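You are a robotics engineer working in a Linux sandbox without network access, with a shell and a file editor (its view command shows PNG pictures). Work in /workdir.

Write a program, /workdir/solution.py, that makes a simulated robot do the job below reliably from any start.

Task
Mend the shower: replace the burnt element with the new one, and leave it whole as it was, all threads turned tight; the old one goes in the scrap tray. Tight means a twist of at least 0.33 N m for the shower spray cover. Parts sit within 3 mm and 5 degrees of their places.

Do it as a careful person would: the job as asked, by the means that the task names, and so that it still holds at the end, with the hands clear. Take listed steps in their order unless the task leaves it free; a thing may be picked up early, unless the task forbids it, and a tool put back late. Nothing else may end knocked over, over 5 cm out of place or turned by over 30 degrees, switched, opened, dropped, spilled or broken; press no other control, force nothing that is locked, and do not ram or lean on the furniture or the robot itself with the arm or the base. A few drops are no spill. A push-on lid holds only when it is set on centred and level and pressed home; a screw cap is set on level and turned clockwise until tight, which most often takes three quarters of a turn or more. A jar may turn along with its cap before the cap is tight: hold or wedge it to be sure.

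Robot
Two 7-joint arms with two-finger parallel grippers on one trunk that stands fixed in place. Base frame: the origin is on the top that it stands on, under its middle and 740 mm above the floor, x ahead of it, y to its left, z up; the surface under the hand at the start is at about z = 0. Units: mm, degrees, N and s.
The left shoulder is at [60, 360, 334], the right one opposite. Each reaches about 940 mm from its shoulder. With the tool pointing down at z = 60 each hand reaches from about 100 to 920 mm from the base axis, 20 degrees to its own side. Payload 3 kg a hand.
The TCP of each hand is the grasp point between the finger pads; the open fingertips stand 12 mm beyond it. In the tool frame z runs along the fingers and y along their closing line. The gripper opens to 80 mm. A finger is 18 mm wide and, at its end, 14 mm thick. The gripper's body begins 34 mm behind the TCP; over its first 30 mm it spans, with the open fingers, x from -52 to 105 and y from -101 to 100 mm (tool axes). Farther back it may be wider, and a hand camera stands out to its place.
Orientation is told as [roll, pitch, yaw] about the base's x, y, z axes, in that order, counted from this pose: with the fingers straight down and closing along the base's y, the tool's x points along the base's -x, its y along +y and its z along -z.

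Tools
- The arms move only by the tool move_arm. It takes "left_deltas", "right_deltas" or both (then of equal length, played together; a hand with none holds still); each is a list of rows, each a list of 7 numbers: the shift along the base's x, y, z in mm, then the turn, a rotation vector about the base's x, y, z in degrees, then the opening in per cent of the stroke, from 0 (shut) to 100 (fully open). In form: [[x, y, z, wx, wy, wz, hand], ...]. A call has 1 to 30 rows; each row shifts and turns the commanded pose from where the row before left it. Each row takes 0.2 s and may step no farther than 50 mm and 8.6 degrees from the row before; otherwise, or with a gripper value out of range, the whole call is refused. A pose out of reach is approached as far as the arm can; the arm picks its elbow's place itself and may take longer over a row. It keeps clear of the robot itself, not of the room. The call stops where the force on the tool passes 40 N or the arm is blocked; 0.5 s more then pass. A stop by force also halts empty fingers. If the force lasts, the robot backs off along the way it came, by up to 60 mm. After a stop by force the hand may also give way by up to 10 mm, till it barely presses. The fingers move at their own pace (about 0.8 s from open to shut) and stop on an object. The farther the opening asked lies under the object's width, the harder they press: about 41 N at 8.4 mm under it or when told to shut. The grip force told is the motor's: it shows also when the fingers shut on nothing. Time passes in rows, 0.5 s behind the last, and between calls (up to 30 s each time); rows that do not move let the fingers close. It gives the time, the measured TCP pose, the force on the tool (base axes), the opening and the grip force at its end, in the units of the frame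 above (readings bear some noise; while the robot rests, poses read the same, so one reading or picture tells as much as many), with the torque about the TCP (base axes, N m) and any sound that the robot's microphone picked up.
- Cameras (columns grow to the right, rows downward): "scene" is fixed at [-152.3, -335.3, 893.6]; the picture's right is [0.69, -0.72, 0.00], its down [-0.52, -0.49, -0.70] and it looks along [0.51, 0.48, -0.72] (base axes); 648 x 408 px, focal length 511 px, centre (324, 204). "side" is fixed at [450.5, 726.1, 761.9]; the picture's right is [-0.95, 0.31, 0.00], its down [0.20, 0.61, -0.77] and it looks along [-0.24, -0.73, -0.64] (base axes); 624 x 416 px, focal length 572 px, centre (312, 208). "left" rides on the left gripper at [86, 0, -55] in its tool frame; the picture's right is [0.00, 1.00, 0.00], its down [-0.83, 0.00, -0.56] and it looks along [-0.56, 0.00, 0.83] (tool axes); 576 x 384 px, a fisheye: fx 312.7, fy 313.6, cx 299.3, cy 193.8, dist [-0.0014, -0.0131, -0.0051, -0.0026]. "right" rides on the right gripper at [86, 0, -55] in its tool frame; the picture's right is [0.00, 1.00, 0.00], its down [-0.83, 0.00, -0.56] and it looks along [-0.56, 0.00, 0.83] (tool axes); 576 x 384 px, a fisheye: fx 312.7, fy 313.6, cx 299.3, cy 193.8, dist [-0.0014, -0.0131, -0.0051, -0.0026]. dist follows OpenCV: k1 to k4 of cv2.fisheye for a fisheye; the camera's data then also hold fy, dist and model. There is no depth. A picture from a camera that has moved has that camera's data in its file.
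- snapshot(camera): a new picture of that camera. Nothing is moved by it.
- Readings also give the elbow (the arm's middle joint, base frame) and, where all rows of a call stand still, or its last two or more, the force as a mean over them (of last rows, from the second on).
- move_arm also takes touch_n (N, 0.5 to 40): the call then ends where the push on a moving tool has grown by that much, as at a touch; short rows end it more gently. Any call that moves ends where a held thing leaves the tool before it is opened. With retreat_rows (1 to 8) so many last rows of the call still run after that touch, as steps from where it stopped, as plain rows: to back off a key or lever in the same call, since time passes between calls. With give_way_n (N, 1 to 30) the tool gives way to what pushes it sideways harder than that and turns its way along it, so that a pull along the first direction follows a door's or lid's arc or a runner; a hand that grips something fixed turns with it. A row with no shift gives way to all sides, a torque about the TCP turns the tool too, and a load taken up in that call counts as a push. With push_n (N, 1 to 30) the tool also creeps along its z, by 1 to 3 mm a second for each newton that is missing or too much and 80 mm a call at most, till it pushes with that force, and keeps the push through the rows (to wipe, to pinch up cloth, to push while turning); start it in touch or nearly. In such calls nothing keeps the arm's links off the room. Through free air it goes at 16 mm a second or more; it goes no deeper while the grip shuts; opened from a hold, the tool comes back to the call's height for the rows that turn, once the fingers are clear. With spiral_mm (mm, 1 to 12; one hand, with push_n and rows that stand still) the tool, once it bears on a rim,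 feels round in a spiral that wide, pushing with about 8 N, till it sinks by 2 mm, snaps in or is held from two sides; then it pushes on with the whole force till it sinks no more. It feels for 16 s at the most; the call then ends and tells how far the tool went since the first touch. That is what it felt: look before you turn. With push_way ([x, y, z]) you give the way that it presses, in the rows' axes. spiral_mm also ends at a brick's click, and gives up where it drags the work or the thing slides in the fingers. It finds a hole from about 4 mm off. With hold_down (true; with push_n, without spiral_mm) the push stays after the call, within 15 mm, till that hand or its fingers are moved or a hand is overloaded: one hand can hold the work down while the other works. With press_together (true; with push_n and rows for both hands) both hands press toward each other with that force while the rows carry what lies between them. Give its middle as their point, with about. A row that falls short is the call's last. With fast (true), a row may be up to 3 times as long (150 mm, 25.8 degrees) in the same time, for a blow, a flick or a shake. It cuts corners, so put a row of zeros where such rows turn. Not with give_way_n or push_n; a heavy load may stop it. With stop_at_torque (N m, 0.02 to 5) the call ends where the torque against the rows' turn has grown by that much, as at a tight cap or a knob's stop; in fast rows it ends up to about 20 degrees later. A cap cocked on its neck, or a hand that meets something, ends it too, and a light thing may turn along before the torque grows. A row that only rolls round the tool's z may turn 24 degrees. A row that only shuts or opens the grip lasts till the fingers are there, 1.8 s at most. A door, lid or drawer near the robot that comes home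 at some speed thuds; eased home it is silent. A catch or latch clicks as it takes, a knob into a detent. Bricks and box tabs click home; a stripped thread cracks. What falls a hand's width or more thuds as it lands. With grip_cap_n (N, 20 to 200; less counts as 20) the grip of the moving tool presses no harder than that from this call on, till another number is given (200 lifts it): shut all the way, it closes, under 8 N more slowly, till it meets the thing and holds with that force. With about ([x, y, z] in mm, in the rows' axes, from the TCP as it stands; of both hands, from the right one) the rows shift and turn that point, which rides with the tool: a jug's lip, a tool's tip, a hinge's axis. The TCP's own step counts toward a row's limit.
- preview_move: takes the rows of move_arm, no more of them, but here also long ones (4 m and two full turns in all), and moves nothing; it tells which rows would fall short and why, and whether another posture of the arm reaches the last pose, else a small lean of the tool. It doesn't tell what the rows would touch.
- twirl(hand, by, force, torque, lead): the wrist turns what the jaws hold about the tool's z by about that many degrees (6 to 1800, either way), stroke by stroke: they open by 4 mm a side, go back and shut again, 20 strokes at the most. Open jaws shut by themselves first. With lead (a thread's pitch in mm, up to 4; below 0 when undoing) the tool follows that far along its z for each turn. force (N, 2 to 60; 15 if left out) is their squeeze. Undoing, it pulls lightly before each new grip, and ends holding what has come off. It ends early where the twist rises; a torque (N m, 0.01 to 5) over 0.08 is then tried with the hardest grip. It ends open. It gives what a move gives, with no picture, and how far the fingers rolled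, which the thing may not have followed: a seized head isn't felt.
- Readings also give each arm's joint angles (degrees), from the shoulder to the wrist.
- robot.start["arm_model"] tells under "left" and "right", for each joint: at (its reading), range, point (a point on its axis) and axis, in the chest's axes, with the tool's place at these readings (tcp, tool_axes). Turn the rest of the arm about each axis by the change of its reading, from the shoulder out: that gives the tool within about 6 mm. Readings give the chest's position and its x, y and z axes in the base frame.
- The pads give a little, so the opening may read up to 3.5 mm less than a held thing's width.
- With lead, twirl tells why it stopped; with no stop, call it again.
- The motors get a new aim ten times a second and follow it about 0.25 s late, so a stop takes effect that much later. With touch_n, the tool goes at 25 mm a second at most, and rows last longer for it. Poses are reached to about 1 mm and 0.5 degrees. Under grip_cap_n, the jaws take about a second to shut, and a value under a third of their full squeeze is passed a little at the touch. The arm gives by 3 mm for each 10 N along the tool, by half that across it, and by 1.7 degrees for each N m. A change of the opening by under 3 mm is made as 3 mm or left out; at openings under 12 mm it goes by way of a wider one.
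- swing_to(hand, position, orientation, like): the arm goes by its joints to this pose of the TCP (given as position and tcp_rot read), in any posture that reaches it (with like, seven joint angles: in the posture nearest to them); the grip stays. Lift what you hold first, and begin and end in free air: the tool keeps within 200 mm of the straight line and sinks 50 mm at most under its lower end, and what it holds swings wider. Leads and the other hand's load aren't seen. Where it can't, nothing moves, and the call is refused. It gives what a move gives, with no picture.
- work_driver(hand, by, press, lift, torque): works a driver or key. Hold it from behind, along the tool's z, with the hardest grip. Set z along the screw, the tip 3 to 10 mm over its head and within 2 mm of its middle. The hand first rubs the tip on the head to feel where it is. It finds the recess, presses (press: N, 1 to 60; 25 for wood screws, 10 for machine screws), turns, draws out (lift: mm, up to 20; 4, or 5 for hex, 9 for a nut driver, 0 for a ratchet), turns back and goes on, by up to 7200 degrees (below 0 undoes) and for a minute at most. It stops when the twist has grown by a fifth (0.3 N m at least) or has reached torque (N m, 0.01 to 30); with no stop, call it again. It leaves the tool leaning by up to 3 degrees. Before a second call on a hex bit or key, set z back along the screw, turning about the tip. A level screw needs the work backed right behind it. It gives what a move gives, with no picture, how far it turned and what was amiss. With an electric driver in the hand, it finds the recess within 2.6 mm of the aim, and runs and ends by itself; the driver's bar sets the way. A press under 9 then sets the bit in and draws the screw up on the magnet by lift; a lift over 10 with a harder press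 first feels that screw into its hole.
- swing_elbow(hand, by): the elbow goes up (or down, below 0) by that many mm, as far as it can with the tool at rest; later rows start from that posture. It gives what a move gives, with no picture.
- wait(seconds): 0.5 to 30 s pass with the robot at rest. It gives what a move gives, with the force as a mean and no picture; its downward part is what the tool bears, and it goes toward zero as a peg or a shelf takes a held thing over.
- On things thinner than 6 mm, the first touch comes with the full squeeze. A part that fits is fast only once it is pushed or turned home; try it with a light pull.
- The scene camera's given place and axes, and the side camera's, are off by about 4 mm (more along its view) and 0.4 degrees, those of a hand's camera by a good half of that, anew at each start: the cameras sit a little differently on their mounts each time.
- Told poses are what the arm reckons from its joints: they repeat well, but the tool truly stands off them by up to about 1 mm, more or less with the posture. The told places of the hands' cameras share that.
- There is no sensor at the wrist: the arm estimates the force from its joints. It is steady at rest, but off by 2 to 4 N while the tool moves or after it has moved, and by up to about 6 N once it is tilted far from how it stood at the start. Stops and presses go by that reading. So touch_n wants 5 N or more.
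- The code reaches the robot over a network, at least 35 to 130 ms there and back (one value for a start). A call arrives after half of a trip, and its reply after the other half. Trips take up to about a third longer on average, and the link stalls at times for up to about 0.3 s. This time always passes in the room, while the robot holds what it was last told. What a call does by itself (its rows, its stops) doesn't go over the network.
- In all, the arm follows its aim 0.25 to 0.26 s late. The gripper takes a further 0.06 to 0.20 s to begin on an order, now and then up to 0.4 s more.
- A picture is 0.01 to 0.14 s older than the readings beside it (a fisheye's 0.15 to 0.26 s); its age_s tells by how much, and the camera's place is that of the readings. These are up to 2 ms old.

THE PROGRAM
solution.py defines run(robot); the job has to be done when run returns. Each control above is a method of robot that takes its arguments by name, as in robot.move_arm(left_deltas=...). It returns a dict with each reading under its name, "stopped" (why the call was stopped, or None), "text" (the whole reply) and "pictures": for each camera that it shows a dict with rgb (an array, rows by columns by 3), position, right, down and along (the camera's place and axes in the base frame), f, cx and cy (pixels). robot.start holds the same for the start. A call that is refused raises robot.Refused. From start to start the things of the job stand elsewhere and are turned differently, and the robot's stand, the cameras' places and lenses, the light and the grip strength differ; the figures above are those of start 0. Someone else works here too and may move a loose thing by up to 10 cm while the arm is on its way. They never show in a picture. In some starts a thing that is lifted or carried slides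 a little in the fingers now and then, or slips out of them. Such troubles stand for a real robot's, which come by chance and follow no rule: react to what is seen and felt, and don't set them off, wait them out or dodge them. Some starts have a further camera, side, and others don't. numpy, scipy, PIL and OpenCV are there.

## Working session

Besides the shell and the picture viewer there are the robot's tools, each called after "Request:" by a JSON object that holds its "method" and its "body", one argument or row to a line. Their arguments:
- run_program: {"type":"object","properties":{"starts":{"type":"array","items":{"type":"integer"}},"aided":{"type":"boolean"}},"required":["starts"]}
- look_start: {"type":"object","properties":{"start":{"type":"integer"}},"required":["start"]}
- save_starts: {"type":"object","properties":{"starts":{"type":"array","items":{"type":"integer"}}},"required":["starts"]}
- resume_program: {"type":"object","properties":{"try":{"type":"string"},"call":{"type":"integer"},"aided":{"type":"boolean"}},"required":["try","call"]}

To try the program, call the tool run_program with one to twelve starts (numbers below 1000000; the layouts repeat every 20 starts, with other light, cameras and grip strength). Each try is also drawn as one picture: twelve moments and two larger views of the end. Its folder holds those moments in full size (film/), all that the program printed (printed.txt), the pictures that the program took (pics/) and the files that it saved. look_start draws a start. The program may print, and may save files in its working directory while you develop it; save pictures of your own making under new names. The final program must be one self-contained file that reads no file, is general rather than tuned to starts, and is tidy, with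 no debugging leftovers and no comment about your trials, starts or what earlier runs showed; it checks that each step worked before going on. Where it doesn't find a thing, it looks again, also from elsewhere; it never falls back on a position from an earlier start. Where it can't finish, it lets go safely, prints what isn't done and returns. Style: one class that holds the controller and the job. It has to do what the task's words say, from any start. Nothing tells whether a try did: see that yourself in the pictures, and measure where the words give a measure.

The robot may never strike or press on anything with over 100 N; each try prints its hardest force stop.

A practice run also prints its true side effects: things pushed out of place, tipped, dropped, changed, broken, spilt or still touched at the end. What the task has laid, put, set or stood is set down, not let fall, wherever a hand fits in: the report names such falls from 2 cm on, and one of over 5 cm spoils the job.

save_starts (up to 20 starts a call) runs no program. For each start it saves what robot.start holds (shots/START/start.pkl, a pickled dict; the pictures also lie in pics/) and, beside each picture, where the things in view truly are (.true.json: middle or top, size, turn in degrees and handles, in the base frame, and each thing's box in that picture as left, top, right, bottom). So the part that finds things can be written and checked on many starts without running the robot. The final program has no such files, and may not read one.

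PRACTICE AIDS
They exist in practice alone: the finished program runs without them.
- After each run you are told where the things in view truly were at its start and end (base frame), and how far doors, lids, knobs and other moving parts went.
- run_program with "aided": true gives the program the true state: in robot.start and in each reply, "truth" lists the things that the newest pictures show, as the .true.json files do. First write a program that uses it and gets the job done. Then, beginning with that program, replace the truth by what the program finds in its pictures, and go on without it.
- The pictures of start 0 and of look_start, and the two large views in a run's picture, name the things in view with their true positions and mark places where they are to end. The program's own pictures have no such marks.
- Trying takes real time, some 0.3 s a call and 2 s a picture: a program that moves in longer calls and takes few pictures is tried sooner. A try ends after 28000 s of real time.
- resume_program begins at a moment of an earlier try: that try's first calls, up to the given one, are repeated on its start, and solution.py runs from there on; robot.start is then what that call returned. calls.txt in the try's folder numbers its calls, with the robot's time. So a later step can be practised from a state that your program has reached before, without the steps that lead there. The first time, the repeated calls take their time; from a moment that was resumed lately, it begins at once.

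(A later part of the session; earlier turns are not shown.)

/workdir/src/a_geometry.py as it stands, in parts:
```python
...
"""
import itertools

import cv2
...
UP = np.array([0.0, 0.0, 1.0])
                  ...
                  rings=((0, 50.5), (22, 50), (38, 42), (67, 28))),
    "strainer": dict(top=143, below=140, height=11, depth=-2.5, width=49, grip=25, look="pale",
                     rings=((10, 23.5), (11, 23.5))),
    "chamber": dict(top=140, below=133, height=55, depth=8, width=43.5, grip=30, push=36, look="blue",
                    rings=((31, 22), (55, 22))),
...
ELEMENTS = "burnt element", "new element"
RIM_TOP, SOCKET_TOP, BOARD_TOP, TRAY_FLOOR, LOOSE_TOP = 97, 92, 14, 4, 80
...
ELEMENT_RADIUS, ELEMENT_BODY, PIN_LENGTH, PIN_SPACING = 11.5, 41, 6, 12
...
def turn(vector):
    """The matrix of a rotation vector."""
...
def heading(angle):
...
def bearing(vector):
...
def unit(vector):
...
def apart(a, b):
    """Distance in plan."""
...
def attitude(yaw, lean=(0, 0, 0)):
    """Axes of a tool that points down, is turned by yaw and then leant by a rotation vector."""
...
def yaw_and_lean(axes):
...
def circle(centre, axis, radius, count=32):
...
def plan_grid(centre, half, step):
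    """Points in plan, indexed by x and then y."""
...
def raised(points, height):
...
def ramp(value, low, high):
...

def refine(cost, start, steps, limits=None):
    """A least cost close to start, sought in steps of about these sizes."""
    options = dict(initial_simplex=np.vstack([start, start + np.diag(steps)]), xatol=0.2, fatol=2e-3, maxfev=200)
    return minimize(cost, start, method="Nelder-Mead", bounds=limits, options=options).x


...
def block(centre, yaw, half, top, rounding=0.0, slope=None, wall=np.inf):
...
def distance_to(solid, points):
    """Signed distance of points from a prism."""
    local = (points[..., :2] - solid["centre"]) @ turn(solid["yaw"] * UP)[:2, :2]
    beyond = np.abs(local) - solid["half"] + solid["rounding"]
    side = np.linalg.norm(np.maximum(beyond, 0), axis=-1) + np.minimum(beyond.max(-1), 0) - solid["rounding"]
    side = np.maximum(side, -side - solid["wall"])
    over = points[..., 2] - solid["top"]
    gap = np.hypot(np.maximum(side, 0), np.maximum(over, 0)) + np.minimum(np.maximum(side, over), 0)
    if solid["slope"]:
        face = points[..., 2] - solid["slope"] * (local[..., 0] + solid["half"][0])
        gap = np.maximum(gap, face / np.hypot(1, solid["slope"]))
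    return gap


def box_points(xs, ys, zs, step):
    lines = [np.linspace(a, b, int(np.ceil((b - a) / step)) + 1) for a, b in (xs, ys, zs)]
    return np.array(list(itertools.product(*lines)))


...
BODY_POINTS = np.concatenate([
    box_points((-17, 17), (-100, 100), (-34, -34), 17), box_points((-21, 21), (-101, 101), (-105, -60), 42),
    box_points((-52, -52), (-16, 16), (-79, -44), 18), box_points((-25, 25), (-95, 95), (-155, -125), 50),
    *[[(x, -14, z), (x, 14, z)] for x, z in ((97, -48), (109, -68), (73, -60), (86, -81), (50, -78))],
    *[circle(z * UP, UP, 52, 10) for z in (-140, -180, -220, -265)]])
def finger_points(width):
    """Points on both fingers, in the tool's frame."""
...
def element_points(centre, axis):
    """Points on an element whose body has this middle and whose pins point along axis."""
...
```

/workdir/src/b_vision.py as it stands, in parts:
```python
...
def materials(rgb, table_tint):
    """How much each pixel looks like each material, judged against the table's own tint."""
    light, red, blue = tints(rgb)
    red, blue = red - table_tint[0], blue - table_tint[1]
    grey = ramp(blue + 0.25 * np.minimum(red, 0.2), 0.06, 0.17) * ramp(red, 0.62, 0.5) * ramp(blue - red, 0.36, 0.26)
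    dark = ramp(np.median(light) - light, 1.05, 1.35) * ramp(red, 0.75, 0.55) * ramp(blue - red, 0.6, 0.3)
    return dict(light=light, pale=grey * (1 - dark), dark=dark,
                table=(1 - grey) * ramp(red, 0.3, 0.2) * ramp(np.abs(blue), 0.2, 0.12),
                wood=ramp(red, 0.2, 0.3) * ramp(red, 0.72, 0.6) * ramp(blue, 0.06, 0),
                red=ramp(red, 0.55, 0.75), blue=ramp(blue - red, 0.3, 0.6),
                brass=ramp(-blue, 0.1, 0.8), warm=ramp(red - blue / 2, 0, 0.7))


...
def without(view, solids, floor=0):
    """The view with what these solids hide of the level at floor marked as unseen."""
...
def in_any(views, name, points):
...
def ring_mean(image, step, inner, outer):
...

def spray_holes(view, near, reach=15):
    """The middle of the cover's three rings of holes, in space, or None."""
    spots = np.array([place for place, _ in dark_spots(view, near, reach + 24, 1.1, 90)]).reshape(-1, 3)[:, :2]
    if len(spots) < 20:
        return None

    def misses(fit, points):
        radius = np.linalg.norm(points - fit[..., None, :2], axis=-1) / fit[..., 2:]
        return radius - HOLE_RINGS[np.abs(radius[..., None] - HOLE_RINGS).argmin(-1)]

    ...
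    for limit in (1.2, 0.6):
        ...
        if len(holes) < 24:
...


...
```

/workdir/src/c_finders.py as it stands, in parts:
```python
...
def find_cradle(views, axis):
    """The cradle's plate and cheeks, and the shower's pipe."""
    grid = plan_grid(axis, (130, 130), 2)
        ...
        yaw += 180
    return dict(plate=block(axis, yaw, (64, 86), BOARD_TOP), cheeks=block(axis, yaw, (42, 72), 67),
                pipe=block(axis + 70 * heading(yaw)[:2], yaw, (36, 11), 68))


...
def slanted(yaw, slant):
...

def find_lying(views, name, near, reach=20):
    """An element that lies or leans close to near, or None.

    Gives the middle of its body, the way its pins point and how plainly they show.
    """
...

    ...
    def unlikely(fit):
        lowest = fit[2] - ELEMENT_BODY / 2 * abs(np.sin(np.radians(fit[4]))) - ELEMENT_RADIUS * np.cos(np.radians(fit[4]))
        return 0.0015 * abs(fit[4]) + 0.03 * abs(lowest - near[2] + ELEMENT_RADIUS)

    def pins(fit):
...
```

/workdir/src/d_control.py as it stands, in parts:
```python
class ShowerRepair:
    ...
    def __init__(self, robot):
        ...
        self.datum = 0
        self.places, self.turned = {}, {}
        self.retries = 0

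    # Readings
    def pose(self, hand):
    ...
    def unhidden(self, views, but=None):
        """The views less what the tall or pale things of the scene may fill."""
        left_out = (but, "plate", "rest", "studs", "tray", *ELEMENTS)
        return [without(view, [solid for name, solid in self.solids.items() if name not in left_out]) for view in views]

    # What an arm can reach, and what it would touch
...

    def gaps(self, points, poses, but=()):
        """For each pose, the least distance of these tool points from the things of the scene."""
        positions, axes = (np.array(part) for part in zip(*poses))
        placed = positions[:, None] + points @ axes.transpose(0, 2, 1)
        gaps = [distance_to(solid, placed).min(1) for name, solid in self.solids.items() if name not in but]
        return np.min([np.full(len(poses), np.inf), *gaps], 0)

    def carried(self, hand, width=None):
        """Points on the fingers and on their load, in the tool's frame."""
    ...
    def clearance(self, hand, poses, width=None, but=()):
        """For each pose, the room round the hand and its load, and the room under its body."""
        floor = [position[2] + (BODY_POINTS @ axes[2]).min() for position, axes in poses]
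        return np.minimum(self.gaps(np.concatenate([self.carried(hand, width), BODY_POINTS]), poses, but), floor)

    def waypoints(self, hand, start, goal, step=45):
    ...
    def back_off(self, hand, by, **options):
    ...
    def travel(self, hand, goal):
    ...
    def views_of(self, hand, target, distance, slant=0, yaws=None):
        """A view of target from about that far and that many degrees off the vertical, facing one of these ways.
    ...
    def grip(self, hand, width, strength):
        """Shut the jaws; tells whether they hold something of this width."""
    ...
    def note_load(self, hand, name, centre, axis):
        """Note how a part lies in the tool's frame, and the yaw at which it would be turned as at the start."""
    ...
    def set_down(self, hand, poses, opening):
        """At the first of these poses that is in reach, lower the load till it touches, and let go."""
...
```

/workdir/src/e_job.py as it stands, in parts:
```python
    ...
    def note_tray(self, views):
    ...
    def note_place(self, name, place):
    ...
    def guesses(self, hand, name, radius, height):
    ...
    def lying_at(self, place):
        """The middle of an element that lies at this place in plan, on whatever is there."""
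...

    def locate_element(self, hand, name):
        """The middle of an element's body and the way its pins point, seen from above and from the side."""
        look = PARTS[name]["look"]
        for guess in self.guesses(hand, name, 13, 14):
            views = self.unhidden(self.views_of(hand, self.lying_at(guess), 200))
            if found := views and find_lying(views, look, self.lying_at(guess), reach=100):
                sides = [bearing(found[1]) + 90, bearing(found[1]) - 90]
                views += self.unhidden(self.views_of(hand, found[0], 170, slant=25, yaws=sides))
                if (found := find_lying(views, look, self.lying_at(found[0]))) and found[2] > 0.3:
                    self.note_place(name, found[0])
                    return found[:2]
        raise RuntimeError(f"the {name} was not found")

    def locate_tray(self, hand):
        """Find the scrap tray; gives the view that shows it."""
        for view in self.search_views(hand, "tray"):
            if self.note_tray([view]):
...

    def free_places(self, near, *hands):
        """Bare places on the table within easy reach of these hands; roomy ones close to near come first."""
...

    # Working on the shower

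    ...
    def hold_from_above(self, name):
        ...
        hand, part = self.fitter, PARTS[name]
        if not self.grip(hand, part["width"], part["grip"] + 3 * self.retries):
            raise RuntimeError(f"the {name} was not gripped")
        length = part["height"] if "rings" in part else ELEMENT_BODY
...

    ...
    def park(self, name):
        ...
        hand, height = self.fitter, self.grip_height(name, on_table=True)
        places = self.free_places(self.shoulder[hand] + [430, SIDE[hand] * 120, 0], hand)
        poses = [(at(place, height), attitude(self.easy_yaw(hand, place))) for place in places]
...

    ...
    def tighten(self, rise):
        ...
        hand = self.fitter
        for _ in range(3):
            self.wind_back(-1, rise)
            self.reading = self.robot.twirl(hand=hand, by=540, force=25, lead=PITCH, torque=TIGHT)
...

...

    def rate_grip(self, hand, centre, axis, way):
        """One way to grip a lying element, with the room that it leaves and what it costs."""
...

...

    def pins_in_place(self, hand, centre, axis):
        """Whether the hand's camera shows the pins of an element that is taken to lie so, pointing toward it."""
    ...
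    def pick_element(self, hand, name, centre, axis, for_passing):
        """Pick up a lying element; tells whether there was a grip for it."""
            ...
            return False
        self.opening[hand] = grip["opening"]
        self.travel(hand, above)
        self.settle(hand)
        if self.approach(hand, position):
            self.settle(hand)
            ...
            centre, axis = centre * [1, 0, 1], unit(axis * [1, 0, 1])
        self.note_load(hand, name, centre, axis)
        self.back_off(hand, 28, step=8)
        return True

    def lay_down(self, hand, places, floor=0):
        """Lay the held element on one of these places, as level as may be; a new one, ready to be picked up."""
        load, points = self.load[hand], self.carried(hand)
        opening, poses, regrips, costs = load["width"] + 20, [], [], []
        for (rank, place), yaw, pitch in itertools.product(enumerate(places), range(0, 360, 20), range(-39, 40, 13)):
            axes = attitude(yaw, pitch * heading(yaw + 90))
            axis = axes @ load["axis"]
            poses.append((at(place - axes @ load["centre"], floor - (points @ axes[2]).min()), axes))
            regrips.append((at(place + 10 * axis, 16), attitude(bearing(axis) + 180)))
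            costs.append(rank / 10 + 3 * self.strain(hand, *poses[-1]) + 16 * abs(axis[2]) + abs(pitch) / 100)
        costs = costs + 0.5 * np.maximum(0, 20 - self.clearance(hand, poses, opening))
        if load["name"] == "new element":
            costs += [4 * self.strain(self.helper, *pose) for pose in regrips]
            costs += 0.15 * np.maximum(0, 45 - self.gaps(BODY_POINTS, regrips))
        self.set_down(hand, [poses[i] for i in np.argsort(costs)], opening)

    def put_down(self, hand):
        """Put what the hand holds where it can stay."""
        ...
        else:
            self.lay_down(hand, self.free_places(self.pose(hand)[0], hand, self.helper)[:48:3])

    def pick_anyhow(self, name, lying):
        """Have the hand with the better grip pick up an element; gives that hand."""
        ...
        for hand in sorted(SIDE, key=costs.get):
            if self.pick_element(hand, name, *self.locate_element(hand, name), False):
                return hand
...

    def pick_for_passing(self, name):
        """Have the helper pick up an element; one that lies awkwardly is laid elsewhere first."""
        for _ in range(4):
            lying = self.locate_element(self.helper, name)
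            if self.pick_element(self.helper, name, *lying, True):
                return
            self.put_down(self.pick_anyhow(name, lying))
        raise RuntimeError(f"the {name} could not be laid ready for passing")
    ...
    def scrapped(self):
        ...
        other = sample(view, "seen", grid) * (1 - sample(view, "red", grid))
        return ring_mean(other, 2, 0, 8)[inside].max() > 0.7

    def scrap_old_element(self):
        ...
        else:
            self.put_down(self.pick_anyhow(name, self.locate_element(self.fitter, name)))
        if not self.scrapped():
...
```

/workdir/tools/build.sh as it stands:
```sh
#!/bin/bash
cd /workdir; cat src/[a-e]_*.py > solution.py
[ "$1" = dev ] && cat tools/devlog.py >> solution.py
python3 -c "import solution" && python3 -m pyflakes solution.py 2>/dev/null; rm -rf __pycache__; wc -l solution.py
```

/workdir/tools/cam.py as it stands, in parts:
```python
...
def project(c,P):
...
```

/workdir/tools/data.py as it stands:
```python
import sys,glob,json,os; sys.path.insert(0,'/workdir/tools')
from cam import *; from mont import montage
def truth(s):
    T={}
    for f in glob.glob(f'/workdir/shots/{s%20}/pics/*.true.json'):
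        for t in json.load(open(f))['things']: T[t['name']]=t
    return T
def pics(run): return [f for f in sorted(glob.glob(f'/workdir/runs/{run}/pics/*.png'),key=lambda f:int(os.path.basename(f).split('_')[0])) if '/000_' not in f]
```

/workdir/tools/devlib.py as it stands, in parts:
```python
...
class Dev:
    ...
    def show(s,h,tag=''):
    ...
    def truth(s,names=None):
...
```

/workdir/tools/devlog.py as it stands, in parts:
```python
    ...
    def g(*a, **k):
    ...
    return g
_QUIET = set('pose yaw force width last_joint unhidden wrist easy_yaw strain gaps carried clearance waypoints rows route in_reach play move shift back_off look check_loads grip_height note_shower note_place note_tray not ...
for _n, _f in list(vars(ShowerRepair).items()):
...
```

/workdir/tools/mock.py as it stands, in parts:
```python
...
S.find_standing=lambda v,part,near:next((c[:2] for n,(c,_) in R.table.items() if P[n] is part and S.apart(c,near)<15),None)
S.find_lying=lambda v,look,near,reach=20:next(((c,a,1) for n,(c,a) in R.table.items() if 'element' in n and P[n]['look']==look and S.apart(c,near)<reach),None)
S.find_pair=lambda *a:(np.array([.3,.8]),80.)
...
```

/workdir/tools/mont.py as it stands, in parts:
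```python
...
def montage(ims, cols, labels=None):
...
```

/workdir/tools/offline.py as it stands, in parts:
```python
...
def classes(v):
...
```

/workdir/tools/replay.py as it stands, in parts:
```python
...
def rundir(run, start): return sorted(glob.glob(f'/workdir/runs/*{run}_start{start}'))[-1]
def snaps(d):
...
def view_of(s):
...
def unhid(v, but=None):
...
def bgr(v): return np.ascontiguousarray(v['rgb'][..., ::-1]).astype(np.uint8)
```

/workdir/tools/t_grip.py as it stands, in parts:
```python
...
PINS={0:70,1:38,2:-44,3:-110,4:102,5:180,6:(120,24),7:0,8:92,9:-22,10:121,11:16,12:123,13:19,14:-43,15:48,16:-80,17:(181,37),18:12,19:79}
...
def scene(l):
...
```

```bash
cd /workdir; cp -r src /tmp/src_029; python3 - <<'E'
import re
def sub(f,a,b,n=1):
    s=open(f).read(); assert s.count(a)>=1,(f,a); assert n==0 or s.count(a)==n,(f,a,s.count(a)); open(f,'w').write(s.replace(a,b))
A,B,C,D,E=[__import__('glob').glob(f'src/{c}_*.py')[0] for c in 'abcde']
# grips
sub(A,'width=49, grip=25','width=49, grip=20'); sub(A,'width=43.5, grip=30','width=43.5, grip=20')
sub(E,'if not self.grip(hand, part["width"], part["grip"] + 3 * self.retries):\n            raise RuntimeError(f"the {name} was not gripped")','if not self.grip(hand, part["width"], part["grip"]):\n            raise RuntimeError(f"the {name} was not gripped")')
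# solids
sub(A,'''    local = (points[..., :2] - solid["centre"]) @ turn(solid["yaw"] * UP)[:2, :2]
''','''    cosine, sine, _ = heading(solid["yaw"])
    local = (points[..., :2] - solid["centre"]) @ np.array([[cosine, -sine], [sine, cosine]])
''')
sub(A,'''def box_points(''','''def covers(solid, place, margin=0):
    """Whether a place lies within a prism's outline in plan, by this margin."""
    return distance_to(dict(solid, wall=np.inf, top=np.inf, slope=None), place) < -margin


def gaps(solids, points, poses):
    """For each pose, the least distance of these tool points from the solids."""
    positions, axes = (np.array(part) for part in zip(*poses))
    placed = positions[:, None] + points @ axes.transpose(0, 2, 1)
    return np.min([np.full(len(poses), np.inf), *(distance_to(solid, placed).min(1) for solid in solids)], 0)


def box_points(''')
sub(D,'''    def gaps(self, points, poses, but=()):
        """For each pose, the least distance of these tool points from the things of the scene."""
        positions, axes = (np.array(part) for part in zip(*poses))
        placed = positions[:, None] + points @ axes.transpose(0, 2, 1)
        gaps = [distance_to(solid, placed).min(1) for name, solid in self.solids.items() if name not in but]
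        return np.min([np.full(len(poses), np.inf), *gaps], 0)
''','''    def things(self, but=()):
        return [solid for name, solid in self.solids.items() if name not in but]

    def things_round(self, centre, reach):
        """What stands close to an element; the tray counts as a pit if the element lies in it, else as filled."""
        solids = self.things(but=("tray", *ELEMENTS))
        if tray := self.solids.get("tray"):
            pit = dict(tray, half=tray["half"] + 30, rounding=tray["rounding"] + 30, wall=tray["wall"] + 30)
            solids.append(pit if covers(tray, centre) else dict(tray, wall=np.inf))
        return [solid for solid in solids if distance_to(solid, centre) < reach]
''')
sub(D,'''        return np.minimum(self.gaps(np.concatenate([self.carried(hand, width), BODY_POINTS]), poses, but), floor)
''','''        points = np.concatenate([self.carried(hand, width), BODY_POINTS])
        return np.minimum(gaps(self.things(but), points, poses), floor)
''')
sub(D,'''        left_out = (but, "plate", "rest", "studs", "tray", *ELEMENTS)
        return [without(view, [solid for name, solid in self.solids.items() if name not in left_out]) for view in views]
''','''        return [without(view, self.things((but, "plate", "rest", "studs", "tray", *ELEMENTS))) for view in views]
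''')
# cradle with wires
sub(C,'''    """The cradle's plate and cheeks, and the shower's pipe."""''','''    """The cradle's plate and cheeks, and the shower's pipe and wires."""''')
sub(C,'''    return dict(plate=block(axis, yaw, (64, 86), BOARD_TOP), cheeks=block(axis, yaw, (42, 72), 67),
                pipe=block(axis + 70 * heading(yaw)[:2], yaw, (36, 11), 68))
''','''
    def piece(offset, turned, half, top, slope=None):
        return block(axis + turn(yaw * UP)[:2, :2] @ offset, yaw + turned, half, top, slope=slope)

    return {"plate": piece((0, 0), 0, (64, 86), BOARD_TOP), "cheeks": piece((0, 0), 0, (42, 72), 67),
            "pipe": piece((70, 0), 0, (36, 11), 68), "wires": piece((55, -4), 0, (27, 28), 34),
            "left wire": piece((102, 32), 205, (25, 2.5), 25, 0.52),
            "right wires": piece((101, -33), 160, (25, 6), 25, 0.52)}
''')
# find_lying
sub(C,'''def find_lying(views, name, near, reach=20):
    """An element that lies or leans close to near, or None.
''','''def find_lying(views, name, near, solids, reach=20):
    """An element that lies close to near or leans there on one of the solids, or None.
''')
sub(C,'''        lowest = fit[2] - ELEMENT_BODY / 2 * abs(np.sin(np.radians(fit[4]))) - ELEMENT_RADIUS * np.cos(np.radians(fit[4]))
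        return 0.0015 * abs(fit[4]) + 0.03 * abs(lowest - near[2] + ELEMENT_RADIUS)
''','''        points = element_points(fit[:3], slanted(*fit[3:]))
        hovering = abs(points[:, 2].min() - near[2] + ELEMENT_RADIUS)
        sunk = max([0] + [-2 - distance_to(solid, points).min() for solid in solids])
        return 0.0015 * abs(fit[4]) + 0.03 * hovering + 0.02 * sunk
''')
sub(B,'''    dark = ramp(np.median(light) - light, 1.05, 1.35) * ramp(red, 0.75, 0.55) * ramp(blue - red, 0.6, 0.3)
    return dict(light=light, pale=grey * (1 - dark), dark=dark,
''','''    shade = np.median(light) - light
    dark = ramp(shade, 0.7, 1) * ramp(red, 0.68, 0.55) * ramp(blue, -0.2, -0.08) * ramp(blue - red, 0.6, 0.3)
    return dict(light=light, pale=grey * ramp(shade, 1.35, 1.05), dark=dark,
''')
sub(B,'def spray_holes(view, near, reach=15):','def spray_holes(view, near, reach):')
E
grep -n "self.gaps\|wall=np.inf\|spray_holes\|find_lying" src/*; cat tools/offline.py; cat tools/t_cal.py | head -30
```

```text
src/a_geometry.py:120:def block(centre, yaw, half, top, rounding=0.0, slope=None, wall=np.inf):
src/a_geometry.py:146:    return distance_to(dict(solid, wall=np.inf, top=np.inf, slope=None), place) < -margin
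src/b_vision.py:150:def spray_holes(view, near, reach):
src/c_finders.py:80:def find_lying(views, name, near, solids, reach=20):
src/d_control.py:88:            solids.append(pit if covers(tray, centre) else dict(tray, wall=np.inf))
src/e_job.py:50:        sightings = [(view, spray_holes(view, top)) for view in self.overview if view["hand"] == hand]
src/e_job.py:55:                sightings.append((view, spray_holes(view, top)))
src/e_job.py:108:                  if name in self.solids and distance_to(dict(self.solids[name], wall=np.inf), at(place, 0)) < -8]
src/e_job.py:116:            if found := views and find_lying(views, look, self.lying_at(guess), reach=100):
src/e_job.py:119:                if (found := find_lying(views, look, self.lying_at(found[0]))) and found[2] > 0.3:
src/e_job.py:397:        tips, floor = self.gaps(fingers, poses, ELEMENTS).min(), position[2] + (fingers @ axes[2]).min()
src/e_job.py:398:        room = min(self.gaps(BODY_POINTS, poses, ELEMENTS).min(), position[2] + (BODY_POINTS @ axes[2]).min())
src/e_job.py:468:            costs += 0.15 * np.maximum(0, 45 - self.gaps(BODY_POINTS, regrips))
src/e_job.py:506:        inside = distance_to(dict(self.solids["tray"], wall=np.inf), raised(grid, 0)) < -10
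import sys; sys.path.insert(0,'/workdir/tools')
from data import *
import data
exec(open('/workdir/src/a_geometry.py').read()); exec(open('/workdir/src/b_vision.py').read())
np.set_printoptions(precision=2,suppress=True,linewidth=200)
MOUNT=np.array([[0,1,0],[-0.8284,0,-0.5602],[-0.5602,0,0.8284]])
def mkview(f,tint=None,width=0):
    c=load(f)
    if tint is None:
        _,r,b=tints(c['rgb']); tint=(np.median(r[60:300,40:540]),np.median(b[60:300,40:540]))
    v=dict(origin=np.array(c['position']),axes=np.array([c['right'],c['down'],c['along']]),focal=np.array([c['f'],c['fy']]),centre=np.array([c['cx'],c['cy']])-0.5,dist=c['dist'],rgb=c['rgb'],tint=tint,**materials(c['rgb'],tint))
    ax=v['axes'].T@MOUNT; v['tool']=(v['origin']-ax@CAMERA,ax)
    v['seen']=past_the_hand(v,*v['tool'],width); v['hand']=f.split('_')[-1][:-4]
    return v
def classes(v):
    im=(v['table'][...,None]*[0,140,0]+v['pale'][...,None]*[255,255,255]+v['wood'][...,None]*[40,110,170]+v['red'][...,None]*[0,0,255]+v['blue'][...,None]*[255,0,0]+v['brass'][...,None]*[0,255,255]+v['dark'][...,None]*[255,0,255])
    return (im.clip(0,255)*(0.4+0.6*v['seen'][...,None])).astype(np.uint8)
exec(open('/workdir/src/c_finders.py').read())
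ROBOT=[column((0,0),48,900),column((45,360),105,600),column((45,-360),105,600)]
exec(open('tools/offline.py').read())
import time
D=[]
for s in range(10):
    T=truth(s); fs=pics(f'020_start{s}'); c0=at(T['shower spray cover']['centre'],154)
    for g in (fs[2:5],fs[7:10]):
        if len(g)<3: continue
        h=g[0].split('_')[-1]; g=g+[f for f in fs[:2] if f.endswith(h)]
        V=[mkview(f,(0,0),80 if i<3 else 0) for i,f in enumerate(g)]; t0=time.time()
        S=[(v,spray_holes(v,c0+[3,-4,0])) for v in V]; D.append((s,h,c0,S))
for k in (0.99,1,1.01):
  tot=[]
  for s,h,c0,S in D:
    S=[(v,v['origin']+(p-v['origin'])*k) for v,p in S if p is not None]
    e,a,m=fit_mount(S,154); tot.append([*e,m])
    if k==1: print(s,h,len(S),e,a-c0[:2],round(m,1),' 3 only',fit_mount(S[:3],154)[0]-e)
  print(k,np.mean(tot,0),np.std(tot,0))
```

```bash
cd /workdir; cat > /tmp/t.py <<'E'
exec(open('tools/replay.py').read())
import time
rng=np.random.default_rng(0); res={}
for s in (40,42,45,47,52,53,55,57):
    st=snaps(rundir('029',s)); c0=at(truth(s)['shower spray cover']['centre'],154)
    for n,x in sorted(st.items()):
        if 'calibrate' in x['stack'] or 'survey' in x['stack']:
            v=view_of(x); k='cal' if 'calibrate' in x['stack'] else 'far'
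            for reach,off in ((15,3),(30,3),(30,22)):
                t0=time.time(); p=spray_holes(v,c0+off*heading(rng.uniform(0,360)),reach)
                res.setdefault((k,reach,off),[]).append((np.nan if p is None else apart(p,c0),time.time()-t0))
for k,r in res.items():
    r=np.array(r); print(k,len(r),'none',np.isnan(r[:,0]).sum(),'max',np.nanmax(r[:,0]).round(1),'t',r[:,1].mean().round(2))
E
timeout 500 python3 /tmp/t.py
```

```text
('far', 15, 3) 18 none 1 max 6.0 t 0.1
('far', 30, 3) 18 none 1 max 6.1 t 0.4
('far', 30, 22) 18 none 1 max 6.0 t 0.4
('cal', 15, 3) 58 none 0 max 6.7 t 0.1
('cal', 30, 3) 58 none 0 max 6.7 t 0.39
('cal', 30, 22) 58 none 0 max 6.7 t 0.39
```

```bash
cd /workdir; cat > /tmp/ed.py <<'E'
import glob
A,B,C,D,E=[glob.glob(f'/workdir/src/{c}_*.py')[0] for c in 'abcde']
def sub(f,a,b,n=1):
    s=open(f).read(); assert s.count(a)>=1,(f,a); assert n==0 or s.count(a)==n,(f,a,s.count(a)); open(f,'w').write(s.replace(a,b))
def between(f,a,b,new):
    s=open(f).read(); assert s.count(a)==1,(a,s.count(a)); i=s.index(a); j=s.index(b,i+1); open(f,'w').write(s[:i]+new+s[j:])
E
cp /tmp/ed.py tools/ed.py; python3 - <<'E'
exec(open('/workdir/tools/ed.py').read())
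sub(B,'def spray_holes(view, near, reach):','def spray_holes(view, near, reach=30):')
sub(E,'''if name in self.solids and distance_to(dict(self.solids[name], wall=np.inf), at(place, 0)) < -8]''','''if name in self.solids and covers(self.solids[name], at(place, 0), 8)]''')
sub(E,'''        inside = distance_to(dict(self.solids["tray"], wall=np.inf), raised(grid, 0)) < -10
''','')
sub(E,'''ring_mean(other, 2, 0, 8)[inside].max()''','''ring_mean(other, 2, 0, 8)[covers(self.solids["tray"], grid, 10)].max()''')
between(E,'    def locate_element(','    def locate_tray(','''    def locate_element(self, hand, name):
        """The middle of an element's body and the way its pins point, seen from above and from the side."""
        look, boards = PARTS[name]["look"], [self.solids[board] for board in ("plate", "rest") if board in self.solids]
        for guess in self.guesses(hand, name, 13, 14):
            views = self.unhidden(self.views_of(hand, self.lying_at(guess), 200))
            if found := views and find_lying(views, look, self.lying_at(guess), boards, reach=100):
                if "tray" in self.places and apart(found[0], self.places["tray"]) < 200:
                    self.note_tray(views)
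                sides = [bearing(found[1]) + 90, bearing(found[1]) - 90]
                views += self.unhidden(self.views_of(hand, found[0], 170, slant=25, yaws=sides))
                if (found := find_lying(views, look, self.lying_at(found[0]), boards)) and found[2] > 0.3:
                    self.note_place(name, found[0])
                    return found[:2]
        raise RuntimeError(f"the {name} was not found")

''')
between(E,'    def free_places(','    # Working on the shower','''    def free_places(self, near, size, *hands):
        """Places that are bare to this radius and within reach of these hands; roomy ones close to near come first."""
        grid = plan_grid(*WORK_AREA, 10)
        bare = ring_mean(in_any(self.overview, "table", raised(grid, 0)), 10, 0, size)[::2, ::2] > 0.93
        places = raised(grid[::2, ::2][bare], 1)
        places = places[(places[:, 0] > 100) & (abs(places[:, 1]) < 560)]
        wanted = {"new element": 185, "left": 230, "right": 230}
        crowding = [wanted.get(name, 135) - distance_to(solid, places) for name, solid in self.solids.items()]
        unhandy = np.max([abs(np.linalg.norm(places[:, :2] - self.shoulder[hand][:2], axis=1) - 525) - 155
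                          for hand in hands], 0)
        costs = np.linalg.norm(places - at(near, 1), axis=1) + [4, 12] @ np.maximum([np.max(crowding, 0), unhandy], 0)
        return [places[i] for i in np.argsort(costs) if unhandy[i] < 50]

''')
sub(E,'self.free_places(self.shoulder[hand] + [430, SIDE[hand] * 120, 0], hand)','self.free_places(self.shoulder[hand] + [430, SIDE[hand] * 120, 0], 80, hand)')
between(E,'    def rate_grip(','    def pins_in_place(','''    def rate_grip(self, hand, solids, centre, axis, way):
        """One way to grip a lying element, with the room that it leaves and what it costs."""
        spin, roll, pitch, along, depth, margin = way
        normal = unit(UP - axis[2] * axis)
        square = np.column_stack([axis, np.cross(-normal, axis), -normal])
        axes = square @ Rotation.from_euler("XYZ", (roll, -pitch, spin), degrees=True).as_matrix()
        sine = min(1, abs(axis @ axes[:, 1]))
        cosine, endways = np.sqrt(1 - sine ** 2), sine > 0.75
        half = PINS_OUT * sine + 9 * cosine if endways else (ELEMENT_RADIUS + 9 * sine) / cosine
        skew = 1.5 * cosine if endways else sine
        position = centre + (PIN_LENGTH / 2 if endways else along) * axis - depth * axes[:, 2]
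        fingers = np.concatenate([finger_points(2 * (half + margin)), finger_points(2 * half)])
        poses = [(position - back * axes[:, 2], axes) for back in (0, 12, 25)]
        tips, floor = gaps(solids, fingers, poses).min(), position[2] + (fingers @ axes[2]).min()
        room = min(gaps(solids, BODY_POINTS, poses).min(), position[2] + (BODY_POINTS @ axes[2]).min())
        strain = self.strain(hand, position, axes)
        fumbles = sum(np.linalg.norm(position - tried) < 12 and np.trace(axes.T @ turned) > 2.8
                      for tried, turned in self.fumbled)
        awkward = np.hypot(roll, pitch) / 8 + abs(along) / 10 + (depth - margin) / 4 + 6 * endways + 4 * strain ** 2
        cramped = np.maximum(0, [5 - tips, 1 - tips, 18 - room, 7 - room, 2 - floor, depth - 9]) @ [1, 4, 0.6, 3, 5, 1.6]
        return dict(pose=poses[0], opening=2 * (half + margin), width=2 * PINS_OUT if endways else 20, depth=depth,
                    cost=awkward + cramped + 25 * skew ** 2 + 150 * skew ** 4 + 5 * fumbles,
                    room=min(tips + 5, floor + 8, room), strain=strain)

    def element_grips(self, hand, centre, axis, for_passing):
        """Grips of a lying element, the best first; for passing, its pins point toward the hand's camera."""
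        rate = functools.partial(self.rate_grip, hand, self.things_round(centre, 300), centre, axis)

        def cost(way):
            return rate(way)["cost"]

        if for_passing:
            ways = itertools.product([0], range(-30, 31, 10), (0, 15), [10.5], (4.5, 6.5), (9.5, 5))
        else:
            leans = range(-40, 41, 20)
            limits = (-360, 360), (-55, 55), (-45, 45), (-14, 14), (4.5, SHALLOWEST - 1), (4, 9.5)
            ways = [min(itertools.product([square + off], leans, leans, (-10, 0, 10), (8, 14), [5]), key=cost)
                    for square in (0, 90, 180, -90) for off in (-15, 0, 15)]
            for steps in ((10, 10, 10, 4, -2, 2), (-4, -4, -4, -2, -1, 1)):
                ways = [refine(cost, way, steps, limits) for way in ways]
        room, strain = (9, 1) if for_passing else (3, 1.5)
        return [grip for grip in sorted(map(rate, ways), key=lambda grip: grip["cost"])
                if grip["room"] > room and grip["strain"] < strain]

''')
sub(A,'import itertools\n','import functools\nimport itertools\n')
sub(D,'''        self.places, self.turned = {}, {}
''','''        self.places, self.turned = {}, {}
        self.fumbled = []
''')
sub(E,'''        self.opening[hand] = grip["opening"]
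        self.travel(hand, above)
''','''        self.opening[hand] = grip["opening"]
        self.fumbled.append(grip["pose"])
        self.travel(hand, above)
''')
sub(E,'''        self.note_load(hand, name, centre, axis)
        self.back_off(hand, 28, step=8)
        return True
''','''        self.note_load(hand, name, centre, axis)
        self.back_off(hand, 28, step=8)
        self.fumbled.clear()
        return True
''')
between(E,'    def lay_down(','    def put_down(','''    def lay_down(self, hand, places, floor=0):
        """Lay the held element on one of these places, as level as may be; a new one, ready to be picked up."""
        load, points = self.load[hand], self.carried(hand)
        opening, poses, regrips, costs = load["width"] + 20, [], [], []
        for (rank, place), yaw, pitch in itertools.product(enumerate(places), range(0, 360, 20), range(-39, 40, 13)):
            axes = attitude(yaw, pitch * heading(yaw + 90))
            axis = axes @ load["axis"]
            poses.append((at(place - axes @ load["centre"], floor - (points @ axes[2]).min()), axes))
            regrips.append((at(place + 10 * axis, 16), attitude(bearing(axis) + 180)))
            costs.append(rank / 10 + 3 * self.strain(hand, *poses[-1]) ** 2 + 16 * abs(axis[2]) + abs(pitch) / 100)
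        costs = costs + [0.5, 3] @ np.maximum(0, [[20], [8]] - self.clearance(hand, poses, opening))
        if load["name"] == "new element":
            costs += [20 * self.strain(self.helper, *pose) ** 2 for pose in regrips]
            costs += [0.1, 1] @ np.maximum(0, [[60], [30]] - gaps(self.things(), BODY_POINTS, regrips))
        self.set_down(hand, [poses[i] for i in np.argsort(costs)], opening)

''')
sub(E,'self.free_places(self.pose(hand)[0], hand, self.helper)[:48:3]','self.free_places(self.pose(hand)[0], 50, hand, self.helper)[:72:3]')
between(E,'    def pick_anyhow(','    def pick_for_passing(','''    def pick_anyhow(self, name, lying, preferred):
        """Have the preferred hand pick up an element, or the other if its grip is far better; gives that hand."""
        costs = {hand: min([np.inf] + [grip["cost"] for grip in self.element_grips(hand, *lying, False)])
                 for hand in SIDE}
        for hand in sorted(SIDE, key=lambda hand: costs[hand] - 5 * (hand == preferred)):
            if self.pick_element(hand, name, *(lying if hand == preferred else self.locate_element(hand, name)), False):
                return hand
        raise RuntimeError(f"there is no grip for the {name} where it lies")

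''')
sub(E,'''        for _ in range(4):
            lying = self.locate_element(self.helper, name)''','''        for _ in range(3):
            lying = self.locate_element(self.helper, name)''')
sub(E,'self.put_down(self.pick_anyhow(name, lying))','self.put_down(self.pick_anyhow(name, lying, self.helper))')
sub(E,'self.put_down(self.pick_anyhow(name, self.locate_element(self.fitter, name)))','self.put_down(self.pick_anyhow(name, self.locate_element(self.fitter, name), self.fitter))')
E
tools/build.sh
```

```text
1537 solution.py
```

```bash
cd /workdir; python3 - <<'E'
exec(open('/workdir/tools/ed.py').read())
sub(E,'''                if "tray" in self.places and apart(found[0], self.places["tray"]) < 200:
                    self.note_tray(views)
''','''                if "tray" in self.places and apart(found[0], self.places["tray"]) < 180:
                    self.locate_tray(hand)
''')
sub(E,'*(lying if hand == preferred else self.locate_element(hand, name)), False)','*self.locate_element(hand, name), False)')
sub(A,'''def refine(''','''def lack(value, wanted):
    return np.maximum(0, wanted - value)


def refine(''')
sub(E,'''        costs = costs + [0.5, 3] @ np.maximum(0, [[20], [8]] - self.clearance(hand, poses, opening))
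        if load["name"] == "new element":
            costs += [20 * self.strain(self.helper, *pose) ** 2 for pose in regrips]
            costs += [0.1, 1] @ np.maximum(0, [[60], [30]] - gaps(self.things(), BODY_POINTS, regrips))
''','''        room = self.clearance(hand, poses, opening)
        costs = costs + lack(room, 20) / 2 + 3 * lack(room, 8)
        if load["name"] == "new element":
            room = gaps(self.things(), BODY_POINTS, regrips)
            costs += [20 * self.strain(self.helper, *pose) ** 2 for pose in regrips] + lack(room, 60) / 10 + lack(room, 30)
''')
sub(E,'''        cramped = np.maximum(0, [5 - tips, 1 - tips, 18 - room, 7 - room, 2 - floor, depth - 9]) @ [1, 4, 0.6, 3, 5, 1.6]
''','''        cramped = lack(tips, 5) + 4 * lack(tips, 1) + 0.6 * lack(room, 18) + 3 * lack(room, 7) + 5 * lack(floor, 2)
''')
sub(E,'''                    cost=awkward + cramped + 25 * skew ** 2 + 150 * skew ** 4 + 5 * fumbles,
''','''                    cost=awkward + cramped + 1.6 * max(0, depth - 9) + 25 * skew ** 2 + 150 * skew ** 4 + 5 * fumbles,
''')
sub(E,'''        costs = np.linalg.norm(places - at(near, 1), axis=1) + [4, 12] @ np.maximum([np.max(crowding, 0), unhandy], 0)
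''','''        costs = np.linalg.norm(places - at(near, 1), axis=1) + 4 * np.max(crowding, 0).clip(0) + 12 * unhandy.clip(0)
''')
E
tools/build.sh
cat > tools/t_grip2.py <<'E'
exec(open('/workdir/tools/t_grip.py').read())
PINS[17]=(181,29)
def scene2(l):
    j,c,a=scene(l); ax=j.axis
    def piece(o,t,h,top,slope=None): return block(ax+o,t,h,top,slope=slope)
    j.solids.update({"wires": piece((55, -4), 0, (27, 28), 34),"left wire": piece((102, 32), 205, (25, 2.5), 25, 0.52),"right wires": piece((101, -33), 160, (25, 6), 25, 0.52)})
    return j,c,a
def fmt(g): 
    y,l=yaw_and_lean(g['pose'][1]); return f"cost {g['cost']:.1f} room {g['room']:.1f} w{g['width']:.0f} d{g['depth']:.1f} op{g['opening']:.0f} yaw {y:.0f} lean {l[:2].round()} str {g['strain']:.2f}"
if __name__=='__main__':
  for l in map(int,sys.argv[1:]):
    j,c,a=scene2(l); t0=time.time(); g=j.element_grips(j.helper,c,a,True)
    print(l,j.helper,'pass',fmt(g[0]) if g else None)
    if not g:
        for h in SIDE:
            t0=time.time(); g=j.element_grips(h,c,a,False); print('    ',h,len(g),fmt(g[0]) if g else None,f'{time.time()-t0:.1f}s')
E
timeout 550 python3 tools/t_grip2.py $(seq 0 19)
```

```text
1542 solution.py
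0 left pass cost -0.2 room 12.5 w20 d4.5 op42 yaw -110 lean [ 0. -0.] str 0.00
1 left pass cost -0.2 room 12.5 w20 d4.5 op42 yaw -142 lean [ 0. -0.] str 0.00
2 left pass None
     left 12 cost 18.5 room 7.4 w20 d11.7 op38 yaw -56 lean [22. -0.] str 0.00 19.1s
     right 11 cost 26.6 room 6.0 w47 d8.4 op58 yaw 59 lean [ 20. -16.] str 1.41 20.4s
3 left pass None
     left 12 cost -1.1 room 12.5 w20 d4.5 op43 yaw -106 lean [-0. -0.] str 0.00 18.7s
     right 12 cost 0.1 room 11.2 w20 d4.5 op42 yaw 70 lean [-7.  3.] str 0.31 17.1s
4 right pass None
     left 10 cost 2.7 room 10.0 w20 d6.6 op45 yaw -87 lean [9. 6.] str 0.00 19.2s
     right 10 cost 1.9 room 10.0 w20 d8.5 op44 yaw 97 lean [-0. 11.] str 0.35 18.1s
5 right pass None
     left 3 cost 30.3 room 4.5 w47 d11.6 op66 yaw -90 lean [-9. -0.] str 0.00 17.9s
     right 3 cost 36.3 room 4.6 w47 d12.1 op66 yaw -90 lean [-9. -1.] str 1.21 13.2s
6 left pass cost 3.3 room 9.2 w20 d4.5 op42 yaw -64 lean [30. -6.] str 0.00
7 left pass None
     left 3 cost 35.5 room 5.0 w47 d13.5 op66 yaw -90 lean [-6. -0.] str 1.08 14.8s
     right 3 cost 34.5 room 4.6 w47 d11.7 op66 yaw -90 lean [-9. -0.] str 1.08 16.8s
8 left pass cost -0.2 room 12.5 w20 d4.5 op42 yaw -88 lean [ 0. -0.] str 0.00
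9 left pass None
     left 12 cost -0.2 room 12.4 w20 d4.5 op45 yaw 167 lean [ 0. -0.] str 0.00 12.9s
     right 11 cost 4.2 room 10.0 w20 d8.8 op45 yaw -12 lean [-11.  -2.] str 0.76 12.5s
10 left pass None
     left 12 cost 6.7 room 6.0 w20 d9.0 op42 yaw -59 lean [ 0. 12.] str 0.00 15.6s
     right 12 cost 8.4 room 8.3 w20 d10.5 op36 yaw 122 lean [-9. 13.] str 0.45 14.6s
11 left pass cost -0.2 room 12.5 w20 d4.5 op42 yaw -164 lean [ 0. -0.] str 0.00
12 left pass None
     left 12 cost 0.1 room 11.9 w20 d4.5 op43 yaw 120 lean [ 1. -1.] str 0.24 11.9s
     right 1 cost 24.1 room 7.0 w47 d9.4 op68 yaw 27 lean [-12.  31.] str 1.14 12.8s
13 left pass None
     left 12 cost 2.1 room 10.2 w20 d4.5 op46 yaw -173 lean [2. 5.] str 0.00 12.0s
     right 12 cost 2.1 room 10.2 w20 d4.5 op46 yaw 7 lean [2. 5.] str 0.00 11.7s
14 right pass None
     left 6 cost 9.6 room 7.0 w20 d9.0 op31 yaw 138 lean [  9. -11.] str 0.01 13.4s
     right 6 cost 13.5 room 7.2 w20 d9.2 op33 yaw 136 lean [  7. -12.] str 0.98 15.8s
15 right pass None
     left 12 cost 3.5 room 10.0 w20 d8.7 op42 yaw -130 lean [ 19. -22.] str 0.00 11.2s
     right 12 cost 5.0 room 10.0 w20 d5.2 op44 yaw 42 lean [-5. -2.] str 0.97 11.7s
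16 left pass cost 6.7 room 10.4 w20 d4.5 op33 yaw 100 lean [15.  3.] str 0.99
17 right pass None
     left 6 cost 16.0 room 6.0 w20 d11.9 op37 yaw -178 lean [-25.  19.] str 0.00 12.8s
     right 6 cost 16.0 room 6.0 w20 d12.1 op40 yaw 2 lean [-24.  18.] str 0.00 14.1s
18 left pass None
     left 10 cost 16.2 room 10.0 w47 d8.4 op68 yaw -88 lean [29.  2.] str 0.00 14.7s
     right 10 cost 14.5 room 10.0 w47 d8.9 op68 yaw 94 lean [20.  3.] str 0.52 14.6s
19 left pass cost -0.2 room 12.5 w20 d4.5 op42 yaw -101 lean [ 0. -0.] str 0.00
```

```bash
cd /workdir; sed -i 's/S.find_lying=lambda v,look,near,reach=20:/S.find_lying=lambda v,look,near,solids,reach=20:/' tools/mock.py; sed -i 's/ gaps carried / things things_round carried /' tools/devlog.py; (timeout 550 python3 -u tools/mock.py 13 0 0 > /tmp/m1.txt 2>&1 &  timeout 550 python3 -u tools/mock.py 7 0 1 > /tmp/m2.txt 2>&1; wait); tail -n 8 /tmp/m1.txt /tmp/m2.txt
```

```text
==> /tmp/m1.txt <==
The shower is mended.
layout 13 t 586 calls 354 ['new element', 'chamber', 'strainer', 'cover'] 0 {'burnt element': [260.0, 285.0]} tray [260. 285.]

==> /tmp/m2.txt <==
The shower is mended.
layout 7 t 579 calls 358 ['new element', 'chamber', 'strainer', 'cover'] 0 {'burnt element': [260.0, 185.0]} tray [260. 185.]
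```

```bash
cd /workdir; cat > /tmp/t.py <<'E'
exec(open('tools/replay.py').read())
import time
st=snaps(rundir('029',57)); ns=[n for n,x in sorted(st.items()) if 'locate_element' in x['stack']]
print(ns[:12])
for a,b in ((ns[3],ns[4]),(ns[5],ns[6])):
    V=[unhid(view_of(st[n])) for n in (a,b)]; so=V[0]['solids']; T=V[0]['truth']['new element']
    print(a,b,T['centre'],T['tilt'])
    for solids in ([],[so['plate'],so['rest']]):
        t0=time.time(); print('  ',find_lying(V[:1],'pale',at(T['centre'],11.5),solids),find_lying(V,'pale',at(T['centre'],11.5),solids),round(time.time()-t0,1))
E
timeout 500 python3 /tmp/t.py
```

```text
[234, 238, 242, 246, 250, 254, 258, 262, 289, 293, 297, 301]
246 250 [350.0, -152.0, 21.0] 119
   (array([ 353.41, -152.39,   21.05]), array([-0.83,  0.01,  0.56]), np.float32(0.026714966)) (array([ 354.97, -153.02,   20.01]), array([-0.87, -0.02,  0.49]), np.float32(0.3680631)) 4.3
   (array([ 353.41, -152.39,   21.05]), array([-0.83,  0.01,  0.56]), np.float32(0.026714966)) (array([ 354.97, -153.02,   20.01]), array([-0.87, -0.02,  0.49]), np.float32(0.3680631)) 4.6
254 258 [350.0, -152.0, 21.0] 119
   (array([ 355.06, -149.31,   12.34]), array([-0.96,  0.28, -0.04]), np.float32(0.97737)) (array([ 355.06, -148.31,   11.55]), array([-0.97,  0.24, -0.  ]), np.float32(0.5218116)) 5.5
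   (array([ 358.18, -154.08,   18.3 ]), array([-0.93,  0.02,  0.37]), np.float32(0.84653866)) (array([ 354.6 , -151.66,   23.13]), array([-0.64, -0.04,  0.77]), np.float32(0.5320492)) 5.5
```

```bash
cd /workdir; cat > /tmp/t.py <<'E'
exec(open('tools/replay.py').read())
st=snaps(rundir('029',57)); ims=[]
ov=[view_of(st[n]) for n in sorted(st)[:2]]
def prep(n):
    v=view_of(st[n]); v['solids'].update(find_cradle(ov,v['solids']['stack']['centre'])); return unhid(v)
for a,b in ((246,250),(254,258)):
    V=[prep(n) for n in (a,b)]; so=V[0]['solids']; T=V[0]['truth']['new element']
    r=find_lying(V,'pale',at(T['centre'],11.5),[so['plate'],so['rest']]); print(r)
    for v in V:
        c=project(v,np.array(T['centre'],float)); x0,y0=int(c[0]-60),int(c[1]-50)
        for im in (bgr(v),classes(v)):
            im=cv2.resize(im[y0:y0+100,x0:x0+120],None,fx=4,fy=4,interpolation=cv2.INTER_CUBIC)
            for (ce,ax),col in (((np.array(T['centre'],float),slanted(181,29)),(0,255,0)),(r[:2],(255,0,255))):
                for p in (project(v,element_points(ce,ax))-[x0,y0]+.5)*4: cv2.circle(im,tuple(p.round().astype(int)),1,col,-1)
            ims.append(im)
cv2.imwrite('v/show.png',montage(ims,4,['']*8))
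E
timeout 500 python3 /tmp/t.py
```

```text
(array([ 352.87, -153.48,   18.68]), array([ 0.92,  0.04, -0.4 ]), np.float32(0.0))
(array([ 353.72, -150.84,   21.49]), array([-0.79, -0.12,  0.6 ]), np.float32(0.71939725))
```

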